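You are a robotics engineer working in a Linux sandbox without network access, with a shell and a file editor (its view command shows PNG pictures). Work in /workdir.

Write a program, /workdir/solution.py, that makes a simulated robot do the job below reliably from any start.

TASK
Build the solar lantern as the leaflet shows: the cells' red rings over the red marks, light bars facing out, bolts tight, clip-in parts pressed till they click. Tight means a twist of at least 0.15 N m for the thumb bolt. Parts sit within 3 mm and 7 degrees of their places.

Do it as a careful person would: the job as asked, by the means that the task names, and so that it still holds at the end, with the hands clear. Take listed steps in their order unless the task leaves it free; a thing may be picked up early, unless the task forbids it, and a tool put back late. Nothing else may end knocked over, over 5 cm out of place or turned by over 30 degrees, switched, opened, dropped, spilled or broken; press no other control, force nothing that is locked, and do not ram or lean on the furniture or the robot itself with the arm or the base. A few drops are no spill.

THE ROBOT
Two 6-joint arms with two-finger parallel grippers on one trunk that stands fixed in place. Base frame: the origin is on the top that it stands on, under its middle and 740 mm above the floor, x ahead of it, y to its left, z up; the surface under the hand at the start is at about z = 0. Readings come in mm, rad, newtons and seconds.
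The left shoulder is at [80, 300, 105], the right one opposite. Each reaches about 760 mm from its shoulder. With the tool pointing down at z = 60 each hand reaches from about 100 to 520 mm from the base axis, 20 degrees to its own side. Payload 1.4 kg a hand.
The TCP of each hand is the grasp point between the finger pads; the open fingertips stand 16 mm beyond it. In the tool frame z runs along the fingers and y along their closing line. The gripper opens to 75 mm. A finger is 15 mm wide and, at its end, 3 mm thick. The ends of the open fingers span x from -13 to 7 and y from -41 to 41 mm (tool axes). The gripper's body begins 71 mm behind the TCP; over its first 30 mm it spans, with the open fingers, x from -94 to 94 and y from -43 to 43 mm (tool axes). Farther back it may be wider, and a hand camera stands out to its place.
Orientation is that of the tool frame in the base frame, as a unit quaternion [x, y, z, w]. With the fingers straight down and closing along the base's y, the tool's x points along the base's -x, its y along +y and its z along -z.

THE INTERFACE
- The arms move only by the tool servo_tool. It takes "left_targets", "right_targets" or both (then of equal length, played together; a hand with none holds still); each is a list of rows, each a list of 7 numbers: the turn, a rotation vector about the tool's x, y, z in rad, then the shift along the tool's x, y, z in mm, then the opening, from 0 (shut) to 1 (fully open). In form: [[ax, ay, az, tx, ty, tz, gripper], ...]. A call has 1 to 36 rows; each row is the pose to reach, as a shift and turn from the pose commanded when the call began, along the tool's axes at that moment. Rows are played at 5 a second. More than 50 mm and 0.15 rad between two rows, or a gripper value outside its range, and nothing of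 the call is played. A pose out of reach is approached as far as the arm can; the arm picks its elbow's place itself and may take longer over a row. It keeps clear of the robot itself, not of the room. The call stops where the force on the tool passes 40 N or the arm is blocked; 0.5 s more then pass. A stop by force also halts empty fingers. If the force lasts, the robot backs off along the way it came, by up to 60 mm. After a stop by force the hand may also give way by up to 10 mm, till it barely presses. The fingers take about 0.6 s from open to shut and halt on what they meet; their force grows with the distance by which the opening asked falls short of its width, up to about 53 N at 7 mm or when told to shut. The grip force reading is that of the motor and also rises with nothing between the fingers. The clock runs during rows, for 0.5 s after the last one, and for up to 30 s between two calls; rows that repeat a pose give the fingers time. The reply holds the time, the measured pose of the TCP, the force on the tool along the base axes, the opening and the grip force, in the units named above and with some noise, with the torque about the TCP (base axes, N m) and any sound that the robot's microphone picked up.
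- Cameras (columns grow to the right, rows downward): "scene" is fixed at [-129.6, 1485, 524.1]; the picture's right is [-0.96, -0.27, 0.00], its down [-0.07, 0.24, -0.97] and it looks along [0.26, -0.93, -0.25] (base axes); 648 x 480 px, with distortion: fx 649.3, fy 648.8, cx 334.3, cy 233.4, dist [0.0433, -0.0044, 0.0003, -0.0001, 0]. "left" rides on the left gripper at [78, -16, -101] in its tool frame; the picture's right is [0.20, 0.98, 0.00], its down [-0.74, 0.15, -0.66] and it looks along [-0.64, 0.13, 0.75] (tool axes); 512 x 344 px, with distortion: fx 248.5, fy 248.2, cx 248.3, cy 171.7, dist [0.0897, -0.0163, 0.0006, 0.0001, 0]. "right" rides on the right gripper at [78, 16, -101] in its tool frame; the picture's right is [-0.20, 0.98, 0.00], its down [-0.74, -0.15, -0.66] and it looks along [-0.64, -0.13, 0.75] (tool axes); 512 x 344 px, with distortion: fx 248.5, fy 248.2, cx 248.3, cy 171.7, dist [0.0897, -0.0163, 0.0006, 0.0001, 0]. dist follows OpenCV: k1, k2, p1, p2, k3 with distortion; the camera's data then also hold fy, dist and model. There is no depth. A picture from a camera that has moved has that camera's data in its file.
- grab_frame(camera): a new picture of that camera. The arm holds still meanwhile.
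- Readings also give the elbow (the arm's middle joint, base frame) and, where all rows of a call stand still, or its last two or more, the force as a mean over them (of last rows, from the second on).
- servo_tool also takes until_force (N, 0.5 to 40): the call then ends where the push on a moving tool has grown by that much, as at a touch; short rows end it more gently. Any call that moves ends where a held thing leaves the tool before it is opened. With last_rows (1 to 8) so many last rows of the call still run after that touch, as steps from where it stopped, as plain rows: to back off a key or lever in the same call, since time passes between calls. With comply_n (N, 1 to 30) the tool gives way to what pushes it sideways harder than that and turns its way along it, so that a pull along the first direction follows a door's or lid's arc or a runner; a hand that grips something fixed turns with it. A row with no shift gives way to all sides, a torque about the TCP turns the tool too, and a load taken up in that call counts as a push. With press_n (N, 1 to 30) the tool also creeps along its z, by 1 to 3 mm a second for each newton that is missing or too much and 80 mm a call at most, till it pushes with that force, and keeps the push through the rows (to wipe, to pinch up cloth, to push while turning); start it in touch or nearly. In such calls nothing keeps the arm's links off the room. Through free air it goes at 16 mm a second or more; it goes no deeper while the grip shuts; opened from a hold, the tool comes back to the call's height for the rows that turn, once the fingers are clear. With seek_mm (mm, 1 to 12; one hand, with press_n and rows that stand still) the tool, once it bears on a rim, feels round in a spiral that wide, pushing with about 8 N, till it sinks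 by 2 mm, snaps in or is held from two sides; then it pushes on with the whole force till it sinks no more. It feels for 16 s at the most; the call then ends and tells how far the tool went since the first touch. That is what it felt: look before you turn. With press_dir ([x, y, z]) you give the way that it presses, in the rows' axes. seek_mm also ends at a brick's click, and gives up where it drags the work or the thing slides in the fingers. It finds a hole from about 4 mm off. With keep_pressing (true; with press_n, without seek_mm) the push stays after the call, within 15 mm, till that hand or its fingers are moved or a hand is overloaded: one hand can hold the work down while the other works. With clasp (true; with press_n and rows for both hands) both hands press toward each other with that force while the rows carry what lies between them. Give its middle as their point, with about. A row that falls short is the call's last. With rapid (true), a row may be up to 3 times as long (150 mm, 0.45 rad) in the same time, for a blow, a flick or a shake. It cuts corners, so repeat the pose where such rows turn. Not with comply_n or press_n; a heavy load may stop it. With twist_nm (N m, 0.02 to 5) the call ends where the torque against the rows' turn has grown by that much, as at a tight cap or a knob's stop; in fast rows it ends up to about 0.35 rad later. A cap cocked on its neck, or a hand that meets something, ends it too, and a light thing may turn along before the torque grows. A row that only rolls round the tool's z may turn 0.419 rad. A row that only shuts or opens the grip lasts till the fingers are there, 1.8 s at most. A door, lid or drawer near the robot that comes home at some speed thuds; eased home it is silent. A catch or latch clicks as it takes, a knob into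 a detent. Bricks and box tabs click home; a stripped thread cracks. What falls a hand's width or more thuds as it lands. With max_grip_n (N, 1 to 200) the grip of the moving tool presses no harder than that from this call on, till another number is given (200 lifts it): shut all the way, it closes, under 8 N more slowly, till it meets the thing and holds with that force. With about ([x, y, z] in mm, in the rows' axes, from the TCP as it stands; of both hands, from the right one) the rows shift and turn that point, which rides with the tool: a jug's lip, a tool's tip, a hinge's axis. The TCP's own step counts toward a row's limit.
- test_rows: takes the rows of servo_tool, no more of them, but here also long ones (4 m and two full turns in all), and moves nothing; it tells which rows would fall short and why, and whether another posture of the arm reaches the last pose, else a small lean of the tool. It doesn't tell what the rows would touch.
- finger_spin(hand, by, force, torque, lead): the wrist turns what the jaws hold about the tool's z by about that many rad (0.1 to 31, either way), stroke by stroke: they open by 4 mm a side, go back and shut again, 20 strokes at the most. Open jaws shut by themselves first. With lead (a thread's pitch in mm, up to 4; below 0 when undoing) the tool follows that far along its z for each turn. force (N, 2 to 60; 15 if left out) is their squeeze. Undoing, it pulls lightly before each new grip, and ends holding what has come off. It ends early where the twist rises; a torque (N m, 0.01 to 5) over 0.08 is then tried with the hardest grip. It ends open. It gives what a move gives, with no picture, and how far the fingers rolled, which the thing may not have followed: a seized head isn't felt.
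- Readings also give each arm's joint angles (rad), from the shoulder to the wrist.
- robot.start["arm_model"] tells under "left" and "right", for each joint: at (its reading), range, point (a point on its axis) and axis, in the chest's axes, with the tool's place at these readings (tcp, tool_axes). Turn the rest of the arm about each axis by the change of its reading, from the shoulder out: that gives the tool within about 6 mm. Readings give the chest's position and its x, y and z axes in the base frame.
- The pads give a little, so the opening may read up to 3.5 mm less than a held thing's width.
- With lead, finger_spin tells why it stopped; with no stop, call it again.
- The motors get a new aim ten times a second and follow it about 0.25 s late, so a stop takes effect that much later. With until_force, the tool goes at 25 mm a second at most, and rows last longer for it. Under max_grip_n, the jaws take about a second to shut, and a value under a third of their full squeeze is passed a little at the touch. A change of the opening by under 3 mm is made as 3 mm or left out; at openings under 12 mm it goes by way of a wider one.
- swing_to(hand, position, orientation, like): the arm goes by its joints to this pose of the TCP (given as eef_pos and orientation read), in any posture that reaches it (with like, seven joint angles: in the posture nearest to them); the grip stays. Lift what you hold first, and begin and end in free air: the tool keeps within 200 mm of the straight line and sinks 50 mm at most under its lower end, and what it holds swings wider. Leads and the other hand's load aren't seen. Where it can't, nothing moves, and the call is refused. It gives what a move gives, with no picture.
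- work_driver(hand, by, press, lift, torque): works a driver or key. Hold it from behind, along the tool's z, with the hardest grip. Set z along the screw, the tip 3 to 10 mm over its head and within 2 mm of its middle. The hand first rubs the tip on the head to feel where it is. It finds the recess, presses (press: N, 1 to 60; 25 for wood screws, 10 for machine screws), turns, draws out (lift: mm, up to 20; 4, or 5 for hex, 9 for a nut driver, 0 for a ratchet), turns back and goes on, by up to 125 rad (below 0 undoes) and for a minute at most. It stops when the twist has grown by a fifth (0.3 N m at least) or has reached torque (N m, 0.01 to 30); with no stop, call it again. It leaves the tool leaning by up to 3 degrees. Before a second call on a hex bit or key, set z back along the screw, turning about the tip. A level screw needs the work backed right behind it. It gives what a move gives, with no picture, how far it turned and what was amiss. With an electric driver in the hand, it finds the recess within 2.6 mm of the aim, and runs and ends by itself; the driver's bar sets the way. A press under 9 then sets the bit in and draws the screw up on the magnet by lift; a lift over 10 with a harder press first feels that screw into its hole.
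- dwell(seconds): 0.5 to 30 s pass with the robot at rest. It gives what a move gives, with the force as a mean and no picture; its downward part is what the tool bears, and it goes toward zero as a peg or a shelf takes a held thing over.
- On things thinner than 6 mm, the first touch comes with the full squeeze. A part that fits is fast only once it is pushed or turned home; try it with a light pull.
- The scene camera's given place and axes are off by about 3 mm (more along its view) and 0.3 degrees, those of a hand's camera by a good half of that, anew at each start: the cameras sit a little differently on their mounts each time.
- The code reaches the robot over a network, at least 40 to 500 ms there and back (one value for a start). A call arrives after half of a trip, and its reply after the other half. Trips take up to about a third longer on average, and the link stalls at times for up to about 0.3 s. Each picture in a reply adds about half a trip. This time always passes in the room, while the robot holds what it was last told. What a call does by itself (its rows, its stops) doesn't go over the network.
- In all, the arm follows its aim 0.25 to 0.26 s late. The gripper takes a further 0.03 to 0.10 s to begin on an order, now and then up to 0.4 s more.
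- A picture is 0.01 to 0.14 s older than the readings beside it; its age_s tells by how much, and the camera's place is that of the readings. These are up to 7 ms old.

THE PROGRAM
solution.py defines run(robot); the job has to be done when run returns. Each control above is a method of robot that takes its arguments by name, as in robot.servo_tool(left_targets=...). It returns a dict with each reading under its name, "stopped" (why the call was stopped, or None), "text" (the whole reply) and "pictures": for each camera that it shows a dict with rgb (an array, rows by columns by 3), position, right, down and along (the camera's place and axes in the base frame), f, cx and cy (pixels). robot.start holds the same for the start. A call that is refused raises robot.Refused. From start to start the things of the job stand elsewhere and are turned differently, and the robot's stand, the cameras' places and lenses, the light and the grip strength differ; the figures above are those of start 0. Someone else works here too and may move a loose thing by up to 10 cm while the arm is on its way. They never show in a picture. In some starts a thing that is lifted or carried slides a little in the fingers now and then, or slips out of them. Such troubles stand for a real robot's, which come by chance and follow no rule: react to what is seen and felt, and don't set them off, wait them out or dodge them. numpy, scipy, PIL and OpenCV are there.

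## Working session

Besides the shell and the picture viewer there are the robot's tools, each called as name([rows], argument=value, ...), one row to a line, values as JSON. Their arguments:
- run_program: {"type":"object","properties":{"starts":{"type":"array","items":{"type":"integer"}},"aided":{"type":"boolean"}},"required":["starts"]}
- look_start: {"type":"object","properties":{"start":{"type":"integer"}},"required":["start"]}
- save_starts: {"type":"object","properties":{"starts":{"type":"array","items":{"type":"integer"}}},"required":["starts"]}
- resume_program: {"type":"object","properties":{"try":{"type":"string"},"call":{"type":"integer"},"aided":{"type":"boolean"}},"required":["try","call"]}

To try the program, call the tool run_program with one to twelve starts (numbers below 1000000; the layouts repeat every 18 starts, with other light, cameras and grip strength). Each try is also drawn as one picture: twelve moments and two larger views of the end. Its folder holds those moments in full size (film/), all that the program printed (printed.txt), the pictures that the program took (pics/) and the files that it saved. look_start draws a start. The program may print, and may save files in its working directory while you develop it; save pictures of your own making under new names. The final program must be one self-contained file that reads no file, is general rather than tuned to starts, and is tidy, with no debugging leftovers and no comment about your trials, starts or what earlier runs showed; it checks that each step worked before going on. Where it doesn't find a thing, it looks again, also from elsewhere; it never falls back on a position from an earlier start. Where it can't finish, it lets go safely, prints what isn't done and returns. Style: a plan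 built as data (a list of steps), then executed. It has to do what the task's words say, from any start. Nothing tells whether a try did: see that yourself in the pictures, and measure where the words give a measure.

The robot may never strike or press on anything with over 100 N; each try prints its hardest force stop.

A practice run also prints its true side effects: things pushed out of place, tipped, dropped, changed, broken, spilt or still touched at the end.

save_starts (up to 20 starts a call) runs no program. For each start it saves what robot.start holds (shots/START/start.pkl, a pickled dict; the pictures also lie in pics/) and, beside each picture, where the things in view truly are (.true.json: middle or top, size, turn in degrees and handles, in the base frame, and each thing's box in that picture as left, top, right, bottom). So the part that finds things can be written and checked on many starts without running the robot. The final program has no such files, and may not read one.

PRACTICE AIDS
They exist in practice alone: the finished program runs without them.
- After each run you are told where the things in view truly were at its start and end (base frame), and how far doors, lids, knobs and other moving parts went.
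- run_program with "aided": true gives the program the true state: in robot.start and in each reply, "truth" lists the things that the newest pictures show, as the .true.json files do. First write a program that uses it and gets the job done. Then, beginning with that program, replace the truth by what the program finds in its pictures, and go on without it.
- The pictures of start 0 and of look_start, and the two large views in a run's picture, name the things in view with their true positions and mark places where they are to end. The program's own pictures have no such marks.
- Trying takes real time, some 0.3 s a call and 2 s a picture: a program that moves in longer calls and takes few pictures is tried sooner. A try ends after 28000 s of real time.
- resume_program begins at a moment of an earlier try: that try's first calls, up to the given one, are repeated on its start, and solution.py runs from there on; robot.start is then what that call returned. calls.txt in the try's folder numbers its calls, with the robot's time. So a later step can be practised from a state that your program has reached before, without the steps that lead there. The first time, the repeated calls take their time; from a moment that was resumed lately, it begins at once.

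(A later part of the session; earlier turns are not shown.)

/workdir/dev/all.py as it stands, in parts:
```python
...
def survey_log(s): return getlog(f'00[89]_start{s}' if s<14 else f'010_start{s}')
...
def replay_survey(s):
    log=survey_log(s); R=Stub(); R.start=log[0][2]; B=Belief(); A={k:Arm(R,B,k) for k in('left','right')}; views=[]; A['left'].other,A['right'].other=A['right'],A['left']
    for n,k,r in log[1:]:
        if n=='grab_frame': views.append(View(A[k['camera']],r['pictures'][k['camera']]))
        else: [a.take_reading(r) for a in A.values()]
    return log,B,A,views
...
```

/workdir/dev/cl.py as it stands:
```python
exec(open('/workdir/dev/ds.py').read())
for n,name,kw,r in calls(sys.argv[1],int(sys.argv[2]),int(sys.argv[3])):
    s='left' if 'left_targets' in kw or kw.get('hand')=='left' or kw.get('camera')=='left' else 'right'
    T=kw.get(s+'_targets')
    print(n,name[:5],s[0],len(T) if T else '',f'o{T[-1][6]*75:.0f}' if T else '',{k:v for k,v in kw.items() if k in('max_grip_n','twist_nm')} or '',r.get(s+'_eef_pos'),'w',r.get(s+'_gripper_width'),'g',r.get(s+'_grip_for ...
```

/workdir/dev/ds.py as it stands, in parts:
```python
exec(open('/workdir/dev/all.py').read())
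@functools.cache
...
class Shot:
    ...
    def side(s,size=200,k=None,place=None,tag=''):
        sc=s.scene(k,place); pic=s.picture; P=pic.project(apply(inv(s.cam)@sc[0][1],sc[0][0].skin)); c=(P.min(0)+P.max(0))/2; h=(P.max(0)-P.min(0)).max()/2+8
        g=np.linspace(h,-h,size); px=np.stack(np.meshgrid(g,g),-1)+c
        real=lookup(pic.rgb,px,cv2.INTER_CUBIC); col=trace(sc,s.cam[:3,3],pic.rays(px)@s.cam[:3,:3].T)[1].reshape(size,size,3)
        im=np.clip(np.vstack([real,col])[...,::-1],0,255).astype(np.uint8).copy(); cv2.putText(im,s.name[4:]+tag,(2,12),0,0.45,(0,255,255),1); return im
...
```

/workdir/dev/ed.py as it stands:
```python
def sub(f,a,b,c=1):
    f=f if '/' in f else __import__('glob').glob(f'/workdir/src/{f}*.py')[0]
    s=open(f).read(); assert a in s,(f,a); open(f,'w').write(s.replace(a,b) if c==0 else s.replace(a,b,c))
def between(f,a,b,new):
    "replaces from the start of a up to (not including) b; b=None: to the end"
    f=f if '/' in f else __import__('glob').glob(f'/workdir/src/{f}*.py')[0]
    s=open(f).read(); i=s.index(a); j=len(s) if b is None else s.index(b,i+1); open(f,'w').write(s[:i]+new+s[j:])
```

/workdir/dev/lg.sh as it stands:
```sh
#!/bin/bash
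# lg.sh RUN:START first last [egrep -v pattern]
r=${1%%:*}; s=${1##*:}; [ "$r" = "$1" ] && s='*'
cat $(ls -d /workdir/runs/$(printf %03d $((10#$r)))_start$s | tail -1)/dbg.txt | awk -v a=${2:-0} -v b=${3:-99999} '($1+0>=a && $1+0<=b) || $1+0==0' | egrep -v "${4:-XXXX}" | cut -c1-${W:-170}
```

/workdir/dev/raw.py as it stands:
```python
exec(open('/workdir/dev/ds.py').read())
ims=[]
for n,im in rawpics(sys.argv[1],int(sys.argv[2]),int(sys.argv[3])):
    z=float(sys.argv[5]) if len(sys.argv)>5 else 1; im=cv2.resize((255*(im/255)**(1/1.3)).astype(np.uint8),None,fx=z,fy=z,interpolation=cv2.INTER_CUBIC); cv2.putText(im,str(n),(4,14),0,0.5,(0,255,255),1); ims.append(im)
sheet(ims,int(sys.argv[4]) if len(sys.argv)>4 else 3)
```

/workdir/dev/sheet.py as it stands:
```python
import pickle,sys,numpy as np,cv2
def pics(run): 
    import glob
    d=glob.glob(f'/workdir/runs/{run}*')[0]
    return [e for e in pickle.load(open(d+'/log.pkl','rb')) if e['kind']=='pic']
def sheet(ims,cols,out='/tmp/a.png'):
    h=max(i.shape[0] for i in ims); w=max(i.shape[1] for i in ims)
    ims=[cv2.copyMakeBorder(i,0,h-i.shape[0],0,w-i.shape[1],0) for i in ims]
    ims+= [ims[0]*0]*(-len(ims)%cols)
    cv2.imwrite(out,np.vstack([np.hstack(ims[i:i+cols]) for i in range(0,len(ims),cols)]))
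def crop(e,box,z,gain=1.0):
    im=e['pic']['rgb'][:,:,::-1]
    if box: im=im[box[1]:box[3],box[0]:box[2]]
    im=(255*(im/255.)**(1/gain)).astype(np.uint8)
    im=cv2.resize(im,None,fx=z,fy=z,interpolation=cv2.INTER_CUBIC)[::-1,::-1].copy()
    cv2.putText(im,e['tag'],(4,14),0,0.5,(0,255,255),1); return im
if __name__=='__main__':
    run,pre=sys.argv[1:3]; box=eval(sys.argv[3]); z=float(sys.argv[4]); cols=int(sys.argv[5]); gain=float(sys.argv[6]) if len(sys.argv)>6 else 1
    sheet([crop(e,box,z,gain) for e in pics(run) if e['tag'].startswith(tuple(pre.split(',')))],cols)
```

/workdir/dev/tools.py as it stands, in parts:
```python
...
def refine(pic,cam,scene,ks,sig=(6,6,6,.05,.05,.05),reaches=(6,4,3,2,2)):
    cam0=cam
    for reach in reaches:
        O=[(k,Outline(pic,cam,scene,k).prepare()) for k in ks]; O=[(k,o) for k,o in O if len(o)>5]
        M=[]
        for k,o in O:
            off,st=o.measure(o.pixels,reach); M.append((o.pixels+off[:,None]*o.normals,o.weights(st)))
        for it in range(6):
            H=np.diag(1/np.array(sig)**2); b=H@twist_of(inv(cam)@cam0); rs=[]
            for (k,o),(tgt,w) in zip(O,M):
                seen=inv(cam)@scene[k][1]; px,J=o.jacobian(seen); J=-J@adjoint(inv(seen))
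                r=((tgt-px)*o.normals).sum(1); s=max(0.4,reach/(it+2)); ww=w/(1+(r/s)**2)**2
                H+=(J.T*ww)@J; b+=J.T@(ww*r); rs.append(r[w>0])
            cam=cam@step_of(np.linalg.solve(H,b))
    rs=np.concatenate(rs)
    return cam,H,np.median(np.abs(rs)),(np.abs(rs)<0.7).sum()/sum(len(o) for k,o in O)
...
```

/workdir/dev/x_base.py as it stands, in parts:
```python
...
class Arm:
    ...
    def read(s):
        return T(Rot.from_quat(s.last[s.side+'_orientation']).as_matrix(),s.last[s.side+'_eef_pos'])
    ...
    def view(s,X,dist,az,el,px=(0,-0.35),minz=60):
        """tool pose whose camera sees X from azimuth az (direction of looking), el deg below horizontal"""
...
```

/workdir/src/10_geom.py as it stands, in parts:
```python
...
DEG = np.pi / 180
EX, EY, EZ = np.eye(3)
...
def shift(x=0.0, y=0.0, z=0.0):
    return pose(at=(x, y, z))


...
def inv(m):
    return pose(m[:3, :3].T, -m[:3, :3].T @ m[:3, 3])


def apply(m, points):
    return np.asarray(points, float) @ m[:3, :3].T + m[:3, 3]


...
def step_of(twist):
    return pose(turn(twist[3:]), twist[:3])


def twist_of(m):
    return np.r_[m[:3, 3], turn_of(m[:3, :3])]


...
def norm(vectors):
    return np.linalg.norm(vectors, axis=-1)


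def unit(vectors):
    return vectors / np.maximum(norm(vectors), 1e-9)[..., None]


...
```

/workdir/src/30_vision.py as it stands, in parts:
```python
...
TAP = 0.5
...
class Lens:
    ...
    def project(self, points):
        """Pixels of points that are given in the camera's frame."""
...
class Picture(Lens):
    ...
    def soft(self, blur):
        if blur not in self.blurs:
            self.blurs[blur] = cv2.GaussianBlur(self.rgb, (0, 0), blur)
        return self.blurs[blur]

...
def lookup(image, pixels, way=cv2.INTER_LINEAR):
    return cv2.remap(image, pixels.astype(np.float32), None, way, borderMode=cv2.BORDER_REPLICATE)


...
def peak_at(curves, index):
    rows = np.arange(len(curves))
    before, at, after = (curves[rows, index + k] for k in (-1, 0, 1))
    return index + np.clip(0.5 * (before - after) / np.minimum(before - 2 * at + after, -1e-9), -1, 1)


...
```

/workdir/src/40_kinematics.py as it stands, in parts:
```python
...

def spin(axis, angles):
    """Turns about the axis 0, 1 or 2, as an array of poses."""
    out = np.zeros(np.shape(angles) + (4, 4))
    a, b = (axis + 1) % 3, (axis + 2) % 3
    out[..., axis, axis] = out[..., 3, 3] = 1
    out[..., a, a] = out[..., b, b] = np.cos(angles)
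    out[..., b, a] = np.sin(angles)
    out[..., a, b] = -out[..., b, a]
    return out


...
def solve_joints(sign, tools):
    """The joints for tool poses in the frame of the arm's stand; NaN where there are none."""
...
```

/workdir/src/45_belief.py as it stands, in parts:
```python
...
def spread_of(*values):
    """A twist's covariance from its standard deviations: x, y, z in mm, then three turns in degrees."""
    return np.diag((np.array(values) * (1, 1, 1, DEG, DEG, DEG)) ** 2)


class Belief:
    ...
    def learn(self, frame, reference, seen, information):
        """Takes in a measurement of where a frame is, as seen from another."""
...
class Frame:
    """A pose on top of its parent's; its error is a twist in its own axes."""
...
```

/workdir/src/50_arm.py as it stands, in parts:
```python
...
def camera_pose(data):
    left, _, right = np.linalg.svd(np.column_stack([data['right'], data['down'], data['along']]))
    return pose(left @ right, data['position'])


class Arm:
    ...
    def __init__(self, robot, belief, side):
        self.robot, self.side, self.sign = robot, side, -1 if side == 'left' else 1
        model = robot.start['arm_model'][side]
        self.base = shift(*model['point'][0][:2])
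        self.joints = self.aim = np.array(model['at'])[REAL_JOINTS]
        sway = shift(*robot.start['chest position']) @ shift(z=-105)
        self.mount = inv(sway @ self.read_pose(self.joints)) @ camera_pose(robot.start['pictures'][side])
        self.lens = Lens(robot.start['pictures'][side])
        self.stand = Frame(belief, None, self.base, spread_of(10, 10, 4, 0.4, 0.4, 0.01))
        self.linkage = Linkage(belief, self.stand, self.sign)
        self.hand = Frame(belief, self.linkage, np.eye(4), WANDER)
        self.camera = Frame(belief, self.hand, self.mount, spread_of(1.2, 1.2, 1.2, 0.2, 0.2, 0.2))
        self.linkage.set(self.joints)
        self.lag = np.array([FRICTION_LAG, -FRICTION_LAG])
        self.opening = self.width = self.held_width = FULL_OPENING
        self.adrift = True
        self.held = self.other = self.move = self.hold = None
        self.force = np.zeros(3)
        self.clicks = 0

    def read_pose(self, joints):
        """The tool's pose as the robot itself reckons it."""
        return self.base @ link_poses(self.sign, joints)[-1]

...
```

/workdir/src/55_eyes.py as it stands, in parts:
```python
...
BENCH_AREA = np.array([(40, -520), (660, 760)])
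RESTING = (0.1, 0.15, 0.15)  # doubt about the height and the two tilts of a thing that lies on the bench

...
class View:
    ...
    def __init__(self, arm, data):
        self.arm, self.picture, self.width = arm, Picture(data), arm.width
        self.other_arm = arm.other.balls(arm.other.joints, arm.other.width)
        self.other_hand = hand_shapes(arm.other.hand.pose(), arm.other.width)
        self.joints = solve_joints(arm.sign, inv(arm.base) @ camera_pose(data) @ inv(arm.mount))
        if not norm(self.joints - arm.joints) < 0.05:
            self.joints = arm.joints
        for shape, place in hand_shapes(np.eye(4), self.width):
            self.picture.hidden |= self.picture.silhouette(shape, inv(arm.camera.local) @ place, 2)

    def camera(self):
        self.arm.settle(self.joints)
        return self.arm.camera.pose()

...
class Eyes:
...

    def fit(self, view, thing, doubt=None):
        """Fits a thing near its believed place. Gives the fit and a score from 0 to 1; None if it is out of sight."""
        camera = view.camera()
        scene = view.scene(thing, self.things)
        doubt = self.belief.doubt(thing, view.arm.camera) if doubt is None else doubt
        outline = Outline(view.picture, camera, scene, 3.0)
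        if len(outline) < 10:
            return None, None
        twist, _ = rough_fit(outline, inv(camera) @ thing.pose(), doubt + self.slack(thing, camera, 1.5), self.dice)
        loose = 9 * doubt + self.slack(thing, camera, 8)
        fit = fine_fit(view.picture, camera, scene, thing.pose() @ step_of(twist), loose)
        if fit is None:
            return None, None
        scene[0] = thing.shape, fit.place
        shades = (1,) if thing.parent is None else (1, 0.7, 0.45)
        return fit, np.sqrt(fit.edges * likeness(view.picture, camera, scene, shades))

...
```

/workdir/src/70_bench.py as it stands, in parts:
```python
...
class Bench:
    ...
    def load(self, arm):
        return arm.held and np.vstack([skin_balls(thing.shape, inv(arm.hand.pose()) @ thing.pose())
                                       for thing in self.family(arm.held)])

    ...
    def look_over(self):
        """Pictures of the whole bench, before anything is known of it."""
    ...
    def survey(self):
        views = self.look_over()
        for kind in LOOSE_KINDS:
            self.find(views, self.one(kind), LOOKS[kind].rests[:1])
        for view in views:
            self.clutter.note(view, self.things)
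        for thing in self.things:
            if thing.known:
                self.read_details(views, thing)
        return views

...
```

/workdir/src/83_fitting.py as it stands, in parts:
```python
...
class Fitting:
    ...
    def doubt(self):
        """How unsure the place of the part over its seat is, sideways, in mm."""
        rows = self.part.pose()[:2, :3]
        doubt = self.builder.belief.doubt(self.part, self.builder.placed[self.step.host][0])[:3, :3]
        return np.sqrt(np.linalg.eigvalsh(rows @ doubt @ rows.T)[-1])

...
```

```bash
cd /workdir; cat > /tmp/e.py <<'E'
exec(open('dev/ed.py').read())
sub('55',"""        self.joints = solve_joints(arm.sign, inv(arm.base) @ camera_pose(data) @ inv(arm.mount))
        if not norm(self.joints - arm.joints) < 0.05:
            self.joints = arm.joints
""","")
sub('55',"self.arm, self.picture, self.width = arm, Picture(data), arm.width","self.arm, self.picture, self.width, self.joints = arm, Picture(data), arm.width, arm.joints")
between('50',"        sway = shift(","        self.lens","")
sub('50',"""        self.camera = Frame(belief, self.hand, self.mount, spread_of(1.2, 1.2, 1.2, 0.2, 0.2, 0.2))
""","""        mount = inv(self.read_pose(self.joints)) @ camera_pose(robot.start['pictures'][side])
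        self.camera = Frame(belief, self.hand, mount, spread_of(1.5, 1.5, 2.6, 0.15, 0.15, 0.15))
""")
sub('40',"\n\n\ndef spin","""
FINGER_EDGE = np.array([(7.5, 0, 13.9), (7.5, 1.6, 13.9), (8.1, 6.4, -13.9), (8, 22.1, -51.4)])  # as its camera sees it


def spin""")
sub('55',"""    def fit(self, view, thing, doubt=None):""","""    def gauge(self, arm, views):
        \"\"\"Finds how a camera sits on its hand by the outline of the shut fingers, which is the same in all its pictures.\"\"\"
        image = cv2.GaussianBlur(np.mean([view.picture.rgb for view in views if view.arm is arm], 0), (0, 0), 1.0)
        lines = [np.linspace(a, b, count + 2)[1:-1] * (1, side, 1) for side in (1, -1)
                 for a, b, count in zip(FINGER_EDGE, FINGER_EDGE[1:], (2, 8, 14))]
        points, tangents = np.vstack(lines), np.vstack([np.gradient(line, axis=0) for line in lines])
        given = mount = arm.camera.local
        prior = np.linalg.inv(self.belief.doubt(arm.camera, arm.hand))
        for reach in (16, 12, 8, 5, 3, 3):
            ahead = apply(inv(mount), points)
            pixels = arm.lens.project(ahead)
            normals = unit(arm.lens.project(ahead + 0.01 * tangents @ mount[:3, :3]) - pixels)[:, ::-1] * (1, -1)
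            line = pixels[:, None] + np.arange(-reach, reach + 0.1, TAP)[:, None] * normals[:, None]
            slopes = norm(np.gradient(lookup(image, line, cv2.INTER_CUBIC), axis=1))
            misses = peak_at(slopes, slopes[:, 1:-1].argmax(1) + 1) * TAP - reach
            pull = np.einsum('pak,pk->pa', arm.lens.project(ahead[:, None] - 0.01 * np.eye(3)) - pixels[:, None], normals) * 100
            jacobian = np.c_[pull, np.cross(ahead, pull)]
            information = (jacobian.T * (weights := 3 / (1 + (4 * misses / reach) ** 2) ** 2)) @ jacobian
            pull = jacobian.T @ (weights * misses)
            seen = mount @ step_of(np.linalg.solve(information + 1e-3 * prior, pull))
            mount = mount @ step_of(np.linalg.solve(information + prior, pull + prior @ twist_of(inv(mount) @ given)))
        self.belief.learn(arm.camera, arm.hand, seen, information @ np.linalg.inv(np.eye(6) + GAUGE_SLACK @ information))

    def fit(self, view, thing, doubt=None):""")
sub('55',"RESTING = (0.1, 0.15, 0.15)  # doubt about the height and the two tilts of a thing that lies on the bench","GAUGE_SLACK = spread_of(0.25, 0.25, 0.4, 0, 0, 0)")
sub('70',"""        views = self.look_over()
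""","""        views = self.look_over()
        for arm in self.arms:
            self.eyes.gauge(arm, views)
""")
E
python3 /tmp/e.py; grep -n "RESTING\|\.mount" src/*; cat > /tmp/t.py <<'E'
exec(open('/workdir/dev/all.py').read())
for s in range(18):
    log,B,A,views=replay_survey(s); E=Eyes(B,[])
    for a in A.values():
        m=a.camera.local; E.gauge(a,views); print(s,a.side[0],twist_of(inv(m)@a.camera.local)[:3],end='; ')
print(np.sqrt(np.diag(B.doubt(a.camera,a.hand)))/(1,1,1,DEG,DEG,DEG))
E
python3 /tmp/t.py
```

```text
0 l [ 0.09 -0.03  0.16]; 0 r [-1.88 -0.65  0.1 ]; 1 l [-1.21  0.27 -0.95]; 1 r [-1.9  -0.63 -1.72]; 2 l [ 1.01 -2.09 -0.32]; 2 r [-0.1   1.24  0.15]; 3 l [-1.2   0.01 -0.82]; 3 r [-1.44  1.07 -0.95]; 4 l [ 0.5  -0.99  0.18]; 4 r [-1.03  0.2   0.85]; 5 l [ 0.84 -0.12  0.67]; 5 r [-1.81  0.96  1.9 ]; 6 l [ 2.04 -0.47  0.4 ]; 6 r [-0.77 -0.94 -3.55]; 7 l [-0.78 -0.56 -1.54]; 7 r [-1.37 -3.39 -1.72]; 8 l [-1.07 -0.29 -0.74]; 8 r [-0.81  0.12 -0.39]; 9 l [-1.01  0.11 -0.59]; 9 r [ 0.43 -0.67 -1.22]; 10 l [0.37 0.91 0.62]; 10 r [ 0.8  -0.32 -0.2 ]; 11 l [-0.31  1.56  0.96]; 11 r [-3.43 -2.72 -0.58]; 12 l [0.33 0.   1.19]; 12 r [-0.25 -0.49 -0.93]; 13 l [ 1.86  1.76 -0.24]; 13 r [0.67 1.   1.  ]; 14 l [0.4  0.56 0.35]; 14 r [-0.96 -1.98 -1.3 ]; 15 l [-1.99  1.66 -0.51]; 15 r [-0.38  0.78  0.73]; 16 l [0.9  0.38 2.15]; 16 r [0.78 1.17 1.1 ]; 17 l [ 0.54 -0.5   1.1 ]; 17 r [1.68 0.44 0.19]; [0.35 0.37 1.87 0.13 0.13 0.12]
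```

```bash
cd /workdir; cat > /tmp/t2.py <<'E'
exec(open('/workdir/dev/ds.py').read())
from scipy.optimize import least_squares
D=pickle.load(open('/tmp/fing.pkl','rb'))
for d in D:
    d['open']=Picture(survey_log(d['s'])[0][2]['pictures'][d['side']]); d['mount'][:3,3]=(77.7,-16.1 if d['side']=='left' else 16.1,-100.8)
def poly(p): return np.c_[p[:3],p[3:6],p[6:9]]
def pts(E,w):
    P=[];T=[]; E=np.vstack([E[0]*(1,0,1),E])+(0,w/2,0)
    for sd in(1,-1):
        e=E*(1,sd,1)
        for a,b,n in zip(e,e[1:],(2,8,14)): P+=list(np.linspace(a,b,n+2)[1:-1]); T+=[b-a]*n
    return np.array(P),np.array(T)
def meas(pic,m,E,reach,w):
    P,T=pts(E,w); px=pic.project(apply(inv(m),P)); N=unit(pic.project(apply(inv(m),P+0.01*T))-px)[:,::-1]*(1,-1)
    off=np.arange(-reach,reach+.1,.5); prof=lookup(pic.soft(1.0),px[:,None]+off[:,None]*N[:,None],cv2.INTER_CUBIC)
    g=norm(np.gradient(prof,axis=1)); b=g[:,1:-1].argmax(1)+1
    return px+(off[0]+.5*peak_at(g,b))[:,None]*N,N
sd=np.array([1.4,1.4,2.5,.17*DEG,.17*DEG,.17*DEG])
p=np.r_[7.5,8.1,8, 1.6,6.4,22.1, 13.9,-13.9,-51.4]; p0=p.copy(); X=np.zeros((len(D),6))
for it,reach in enumerate((14,8,5,3,3)):
    Ms=[[meas(d[k],d['mount']@step_of(x*sd),poly(p),reach,w) for d,x in zip(D,X)] for k,w in(('pic',0),('open',75))]
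    def res(v,split=False):
        X=v[9:].reshape(-1,6); ms=[inv(d['mount']@step_of(x*sd)) for d,x in zip(D,X)]
        r=[[((d['pic'].project(apply(m,P))-t)*N).sum(1) for d,m,(t,N) in zip(D,ms,M)] for M,w in zip(Ms,(0,75)) for P in[pts(poly(v[:9]),w)[0]]]
        if split: return np.array(r)
        r=np.ravel(r); s=max(reach/6,.4); r=np.sign(r)*np.sqrt(np.log1p((r/s)**2))*s/0.5
        return np.r_[r,X.ravel(),(v[:9]-p0)/4]
    v=least_squares(res,np.r_[p,X.ravel()],max_nfev=8).x; p,X=v[:9],v[9:].reshape(-1,6); r=res(v,True)
    print(poly(p).ravel(),np.median(np.abs(r),(1,2)),(np.abs(r)>1).mean((1,2)))
print(np.median(r[:,::2],1).round(1)); print((X*sd)[:,:3].std(0),X[:,3:].std(0),X[::2].mean(0),X[1::2].mean(0))
for d,x in zip(D,X): print(d['s'],d['side'][0],(x*sd)[:3].round(1),end='; ')
E
python3 /tmp/t2.py
```

```text
[  7.86   1.59  12.7    8.1    6.31 -13.91   8.18  19.4  -45.56] [0.15 0.26] [0.06 0.18]
[  8.01   1.63  12.57   8.2    6.29 -14.13   8.23  18.9  -44.41] [0.11 0.18] [0.   0.09]
[  7.98   1.63  12.63   8.15   6.3  -14.07   8.21  22.01 -51.83] [0.1  0.16] [0.   0.07]
[  7.94   1.64  12.68   8.17   6.28 -14.04   8.13  22.39 -52.65] [0.1  0.15] [0.   0.06]
[  7.95   1.64  12.66   8.16   6.28 -13.99   8.14  22.15 -52.1 ] [0.1  0.16] [0.   0.06]
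[[-0.1  0.   0.   0.1  0.1  0.1  0.   0.   0.1  0.  -0.  -0.  -0.1  0.1  0.  -0.  -0.  -0.1 -0.  -0.   0.  -0.1  0.   0.5  0.  -0.2 -0.   0.   0.   0.   0.1  0.1  0.1
   0.1 -0.  -0.1 -0.   0.   0.1 -0.  -0.   0.   0.  -0.1  0.  -0.  -0.   0. ]
 [ 0.1  0.1 -0.1 -0.  -0.1 -0.2 -0.1  0.   0.1  0.   0.  -0.   0.  -0.1 -0.1 -0.1 -0.  -0.1 -0.1 -0.1 -0.1 -0.1 -0.1  0.8  0.1  0.1 -0.  -0.1 -0.  -0.1 -0.  -0.1  0.
  -0.2 -0.  -0.  -0.1 -0.1  0.  -0.  -0.   0.  -0.1  0.  -0.   0.   0.  -0. ]]
[1.11 1.09 2.04] [0.44 0.6  0.75] [ 0.21  0.27  0.21 -0.08 -0.17  0.63] [-0.57 -0.15 -0.    0.09  0.55 -0.1 ]
0 l [ 1. -0.  1.]; 0 r [-1.7 -0.3  2.1]; 1 l [-0.3  0.7 -1.8]; 1 r [-1.7  0.2 -1.7]; 2 l [ 0.7 -1.5 -2. ]; 2 r [-0.9  1.1  0.2]; 3 l [-0.3  0.3 -1.4]; 3 r [-0.7  1.5 -0.9]; 4 l [ 0.6 -1.2  1.3]; 4 r [-0.6 -0.4  1.1]; 5 l [ 0.7 -0.5  2.4]; 5 r [-2.   0.4  3.7]; 6 l [2.5 0.6 0.9]; 6 r [-1.2 -0.2 -6. ]; 7 l [-0.1  0.2 -1.4]; 7 r [-1.6 -2.6 -1.7]; 8 l [-1.2 -0.4 -2.1]; 8 r [-0.6 -0.4  0.4]; 9 l [-0.  -0.1 -2.4]; 9 r [ 0.9 -0.7 -0.8]; 10 l [-0.3  1.   3.7]; 10 r [-0.1 -0.8  0.6]; 11 l [0.6 1.4 1.9]; 11 r [-2.8 -2.8 -1.7]; 12 l [-0.5  0.5  1.5]; 12 r [-1.1 -0.6 -0.9]; 13 l [1.4 1.5 0.5]; 13 r [0.5 0.3 1.3]; 14 l [0.9 1.9 1.1]; 14 r [-1.6 -1.4  1.6]; 15 l [-1.7  1.7 -0.7]; 15 r [0.1 0.7 1.4]; 16 l [0.3 0.8 4.7]; 16 r [-0.2  1.   0.5]; 17 l [1.  0.2 2.2]; 17 r [0.9 1.  0.6]; 
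```

```bash
cd /workdir; cat > /tmp/e.py <<'E'
exec(open('dev/ed.py').read())
between('40',"FINGER_EDGE =","\n","FINGER_EDGE = np.array([(7.95, 0, 12.66), (7.95, 1.64, 12.66), (8.16, 6.28, -14), (8.14, 20.9, -49.1)])  # the camera's side")
between('55',"    def gauge","        points, tangents",'''    def gauge(self, arm, rgb, width, reaches):
        """Finds how a camera sits on its hand by the fingers' outline in its picture."""
        image = cv2.GaussianBlur(np.asarray(rgb, np.float32), (0, 0), 1.0)
        lines = [(np.linspace(a, b, count + 2)[1:-1] + EY * width / 2) * (1, side, 1) for side in (1, -1)
                 for a, b, count in zip(FINGER_EDGE, FINGER_EDGE[1:], (2, 8, 14))]
''')
sub('55',"for reach in (16, 12, 8, 5, 3, 3):","for reach in reaches:")
sub('55',"""            information = (jacobian.T * (weights := 3 / (1 + (4 * misses / reach) ** 2) ** 2)) @ jacobian
            pull = jacobian.T @ (weights * misses)
""","""            weights = 3 / (1 + (4 * misses / reach) ** 2) ** 2
            information, pull = (jacobian.T * weights) @ jacobian, jacobian.T @ (weights * misses)
""")
sub('70',"""            self.eyes.gauge(arm, views)
""","""            self.eyes.gauge(arm, np.mean([view.picture.rgb for view in views if view.arm is arm], 0), 0, (16, 12, 8, 5, 3))
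            self.eyes.gauge(arm, self.robot.start['pictures'][arm.side]['rgb'], self.robot.start[arm.side + '_gripper_width'],
                            (8, 6, 4, 3))
""")
E
python3 /tmp/e.py; cat > /tmp/t.py <<'E'
exec(open('/workdir/dev/all.py').read())
for s in range(18):
    log,B,A,views=replay_survey(s); E=Eyes(B,[])
    for a in A.values():
        m=a.camera.local.copy(); m[:3,3]=(77.7,16.1*a.sign,-100.8)
        E.gauge(a,np.mean([v.picture.rgb for v in views if v.arm is a],0),0,(16,12,8,5,3)); E.gauge(a,log[0][2]['pictures'][a.side]['rgb'],75,(8,6,4,3)); print(s,a.side[0],twist_of(inv(m)@a.camera.local)[:3].round(1),end='; ')
print(np.sqrt(np.diag(B.doubt(a.camera,a.hand)))/(1,1,1,DEG,DEG,DEG))
E
python3 /tmp/t.py; dev/lg.sh 22:3 125 214
```

```text
0 l [0.6 0.  0.8]; 0 r [-1.4 -0.3  2. ]; 1 l [-0.2  0.7 -1.5]; 1 r [-1.6  0.3 -1.6]; 2 l [ 0.4 -1.5 -1.4]; 2 r [-0.8  1.1  0.5]; 3 l [-0.2  0.3 -1.6]; 3 r [-0.4  1.5 -0.9]; 4 l [ 0.3 -1.2  1.1]; 4 r [-0.4 -0.3  1.1]; 5 l [ 0.5 -0.4  2.1]; 5 r [-1.7  0.5  3.2]; 6 l [2.3 0.6 0.9]; 6 r [-1.2 -0.1 -5.8]; 7 l [-0.2  0.3 -1.7]; 7 r [-1.4 -2.6 -1.7]; 8 l [-1.3 -0.5 -2. ]; 8 r [-0.2 -0.5  0.4]; 9 l [-0.2 -0.1 -2.4]; 9 r [ 1.4 -0.7 -0.6]; 10 l [-0.5  1.1  3.4]; 10 r [ 0.2 -0.8  0.7]; 11 l [0.1 1.2 2. ]; 11 r [-2.6 -2.8 -1.4]; 12 l [-0.7  0.5  1.6]; 12 r [-1.  -0.7 -0.9]; 13 l [1.2 1.5 0.3]; 13 r [0.6 0.3 1.2]; 14 l [0.8 2.  1.1]; 14 r [-1.3 -1.4  1.2]; 15 l [-1.7  1.7 -0.8]; 15 r [0.2 0.7 1.3]; 16 l [0.2 0.9 4.3]; 16 r [0.  1.  0.7]; 17 l [0.7 0.3 2. ]; 17 r [1.1 1.1 0.7]; [0.32 0.27 0.6  0.1  0.12 0.09]
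128 see l foot 0.64; cell 0.84 [-0. -0.2 6.6 0. -0.1 -0.1]
129 see r foot 0.67; cell 0.77
129 misfit [0.16 6.72]  true [289.0, -31.0, 21.0] yaw -39.0 tilt 10 (belief [287.1 -28.9 21.5] -39) on foot [-9.8 10.1 21. ]
129 poke 16
138 push 16 [5.6  4.4 -13.6]
141 see r foot 0.60 [0.4 -1.2 0.4 -0.3 -0.2 -0.8]; cell 0.83 [-0.4 0.1 0.7 -0.1 -1. -1.2]
141 misfit [0.29 7.39]  true [289.0, -31.0, 19.0] yaw -42.0 tilt 110 (belief [286.8 -29.2 22.2] -41) on foot [-9.8 10.1 19. ]
141 poke 20
145 # heard: snap
146 push 20 [4.  8.2 -12.5]
147 STATE before dimmer board t=346 cpu=61
147 take board left c7.6 w13 | lean 0 x0 o31 c0.7 | lean 0 x0 o19 c3.4 true [257.0, 109.0, 37.0] yaw -92.0 tilt 0 (belief [254. 109.3 37.4] -92) on foot [-124.3  96.8  37
150 see l tray 0.86; board 0.75
158 see l board 0.70
158 held w 12.1 true [257.0, 109.0, 59.0] yaw -91.0 tilt 1 (belief [255.4 110.4 59.7] -90) on foot [-124.3  96.8  59. ]
162 see l board 0.65; foot 0.68 [-0.1 -0.4 0.9 0.1 0.1 0.1]
161 see r foot 0.61 [0.3 0.8 1.4 -0.2 -0.4 -0.1]; board 0.69
165 see l board 0.64; foot 0.66
164 see r foot 0.65; board 0.79
165 insert doubt 0.59
168 peck [0. 0. 0.] -> [0.3 -0.9 -0.3 0.1 -0.2 -0.2] lowest 1.50
170 push 8 [0.1 0.4 0.1]
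174 see l foot 0.69 [0.4 1.3 -0.  0.1 0.2 0.6]; board 0.76
175 see r foot 0.65 [-0.5 -0.9 -0. -0.1 0. -0.2]; board 0.63
175 misfit [0.28 0.05]  true [319.0, -70.0, 29.0] yaw -41.0 tilt 0 (belief [317. -67.9 28.9] -39) on foot [38.3 -0.5 29. ]
175 STATE before deck t=381 cpu=63
175 take deck left c3.0 w56 | lean 6 x0 o74 c0.8 | lean 6 x0 o68 c0.6 true [412.0, 170.0, 20.0] yaw -88.0 tilt 0 (belief [408.6 171.4 19.5] -88) on foot [-44.7 243.1 20. 
177 see l deck 0.68 [-1.9 0.7 -0.7 -0.1 -0.1 -0.1]
182 # stopped in row 5 (left hand): the held thing left the tool; the commanded pose is now the measured one
182 SETBACK the deck slipped out of the fingers
182 STATE recover t=391 cpu=64
182 LOCATE deck [408.6 173.6 44.7] true [410.0, 170.0, 20.0] yaw -88.0 tilt 0 (belief [408.6 173.6 44.7] -88) on foot [-46.3 241.8 20. ]
208 NO TRAVEL left
208 NO TRAVEL left
208 NO TRAVEL left
208 NO TRAVEL left
208 no view left
212 TROUBLE the deck is not to be found
214 STATE end t=557 cpu=119
```

```bash
cd /workdir; python3 dev/cl.py 22:3 176 214; dev/lg.sh 22:3 52 128; python3 dev/raw.py 22:3 177 200 3 1
```

```text
176 servo l 25 o74  [410.7, 170.4, 68.3] w 73.7 g 0.0 [1.7, -0.6, 1.5] 
177 grab_ l    None w None g None None 
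178 servo l 3 o74  [411.9, 173.1, 61.2] w 73.7 g 0.1 [-2.0, 0.6, 0.9] 
179 servo l 6 o74  [413.3, 169.7, 25.6] w 73.7 g 0.0 [-2.3, 2.0, 0.6] 
180 servo l 4 o74  [413.2, 168.3, 21.2] w 73.7 g 0.1 [-0.1, 0.5, 1.2] 
181 servo l 4 o0 {'max_grip_n': 200} [413.1, 168.2, 20.3] w 55.8 g 54.9 [0.93, 0.0, 2.34] 
182 servo l 5 o0  [412.6, 169.9, 45.5] w 9.0 g 54.8 [0.5, 0.9, 0.3] stopped in row 5 (left hand): the held thing left the tool; the commanded pose is now the measured one
183 swing l    [412.6, 169.9, 45.5] w 9.0 g 55.1 [-0.2, 0.1, -0.3] 
184 servo l 8 o0  [450.9, 204.5, 121.3] w 9.0 g 55.3 [3.4, -1.0, 0.4] 
185 grab_ l    None w None g None None 
186 servo l 27 o0  [436.3, 89.7, 171.0] w 9.0 g 54.9 [-3.1, 1.1, -3.0] 
187 grab_ l    None w None g None None 
188 servo l 16 o0  [257.1, 201.5, 152.3] w 9.0 g 55.4 [1.7, -1.5, 0.6] 
189 grab_ l    None w None g None None 
190 servo l 11 o0  [28.2, 98.1, 156.0] w 9.0 g 55.3 [1.2, -2.1, 1.6] 
191 grab_ l    None w None g None None 
192 servo l 20 o0  [486.3, 220.3, 182.1] w 9.0 g 55.0 [-2.1, -0.4, -0.8] 
193 grab_ l    None w None g None None 
194 swing r    [177.5, -121.8, 112.6] w 0.0 g 42.3 [0.2, 0.5, -0.4] 
195 servo r 24 o0  [227.8, -132.3, 185.8] w 0.0 g 42.5 [-1.7, 0.8, 0.5] 
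196 grab_ r    None w None g None None 
197 servo r 29 o0  [287.7, -5.8, 175.3] w 0.0 g 42.4 [-1.5, -0.6, -1.4] 
198 grab_ r    None w None g None None 
199 servo l 12 o0  [282.7, 382.0, 132.8] w 9.0 g 54.9 [1.4, -0.6, 1.0] 
200 grab_ l    None w None g None None 
201 servo l 36 o0  [485.4, 279.7, 201.2] w 9.0 g 55.2 [-5.3, -1.7, -4.7] 
202 servo l 6 o0  [509.1, 290.7, 181.9] w 9.0 g 55.3 [-4.3, -1.2, -2.9] 
203 grab_ l    None w None g None None 
204 servo r 20 o0  [161.3, -394.6, 157.1] w 0.0 g 42.6 [1.0, 0.7, 1.6] 
205 grab_ r    None w None g None None 
206 servo r 12 o0  [457.0, -431.0, 183.9] w 0.0 g 41.9 [0.2, 0.2, 0.4] 
207 grab_ r    None w None g None None 
208 servo r 19 o0  [255.8, -387.4, 197.6] w 0.0 g 42.4 [0.7, -0.5, 2.6] 
209 servo r 34 o0  [256.6, 136.0, 361.5] w 0.0 g 42.8 [-0.7, -2.1, -2.1] 
210 grab_ r    None w None g None None 
211 servo l 31 o0  [366.6, 492.1, 313.9] w 9.0 g 54.8 [3.6, -0.8, 2.5] 
212 grab_ l    None w None g None None 
213 servo l 30 o0  [251.8, 387.2, 197.9] w 9.0 g 54.7 [1.8, -0.3, 1.2] 
214 servo r 34 o0  [255.4, -384.7, 197.2] w 0.0 g 41.9 [1.0, 0.5, 0.8] 
52 see l tray 0.76 [1.9 1.6 -1.1 -0.3 0.5 -0.2]; cell 0.74
60 see l cell 0.79 [-1.4 0.4 0.2 0.2 1.  0.6]
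60 held w 64.0 true [246.0, 187.0, 41.0] yaw -92.0 tilt 10 (belief [242.6 188.9 42.5] -91) on foot [-184.2 149.6  41. ]
65 see l cell 0.74; foot 0.76 [-2.3 -2.  2.1 0.1 0.3 0.2]
64 see r foot 0.64 [-3.2 5.5 2.8 0.1 0.5 1.1]; cell 0.70 [-0.6 1.3 -0.7 0. -0.9 -1. ]
68 see l cell 0.79; foot 0.75
67 see r foot 0.65; cell 0.75
68 insert doubt 0.61
71 peck [0. 0. 0.] -> [-0.5 -0.1 6.  0.1 -0.  0.1] lowest 7.00
75 see l foot 0.71 [0.2 1.7 0.1 -0. -0. -0.2]; cell 0.82 [-0.2 0.5 6.1 -0.  0.3 0.9]
76 see r foot 0.66 [-0.3 -1.2 0. -0.  0.1 0.4]; cell 0.67
76 misfit [0.38 6.29]  true [275.0, -48.0, 21.0] yaw -40.0 tilt 11 (belief [273.3 -45.2 21.1] -39) on foot [-10.2 -11.2 21. ]
76 poke 16
85 push 16 [2.4  1.2 -10.6]
88 see r foot 0.66 [1.3 -1.7 0.4 -0.5 0.2 -0.8]; cell 0.84 [-0.1 -0.4 1.9 -0. -1.4 -1.4]
88 misfit [0.32 8.18]  true [275.0, -48.0, 20.0] yaw -42.0 tilt 73 (belief [273. -46.4 23. ] -41) on foot [-10.2 -11.2 20. ]
88 poke 20
93 push 20 [4.3  7.1 -13.7]
96 see r foot 0.72 [-1. -0.2 0.3 0.1 -0.2 -0. ]; cell 0.77 [-0.2 0.4 -6.7 -0.7 2.7 -0.3]
96 misfit [0.37 1.67]  true [276.0, -48.0, 16.0] yaw -42.0 tilt 156 (belief [272.7 -45.8 16.4] -41) on foot [-9.4 -10.5 16. ]
96 poke 24
102 # heard: snap
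104 push 24 [-0.6 -1.2 -1.2]
105 STATE before second cell t=289 cpu=57
105 take cell left c6.1 w65 | lean 0 x0 o75 c0.9 | lean 0 x1 o75 c2.1 true [282.0, 184.0, 16.0] yaw 88.0 tilt 11 (belief [279.6 185.5 16.4] 88) on foot [-154. 171.  16.]
107 see l tray 0.81; cell 0.80
113 see l cell 0.78
113 held w 64.0 true [283.0, 184.0, 43.0] yaw 88.0 tilt 11 (belief [280.2 186.  43.8] 88) on foot [-153.2 171.7  43. ]
118 see l cell 0.74; foot 0.66 [-1.7 -0.6 0.7 -0.1 0.3 -0.1]
117 see r foot 0.67; cell 0.73
121 see l cell 0.76; foot 0.67 [0.4 2. -0.1 -0.1 -0.1 -0.5]
120 see r foot 0.61 [-0.3 -1.2 0.1 0.  0.  0.2]; cell 0.79
121 insert doubt 0.43
124 peck [0. 0. 0.] -> [2.1 -0.2 6.6 0. -0.5 -0.2] lowest 7.00
128 see l foot 0.64; cell 0.84 [-0. -0.2 6.6 0. -0.1 -0.1]
```

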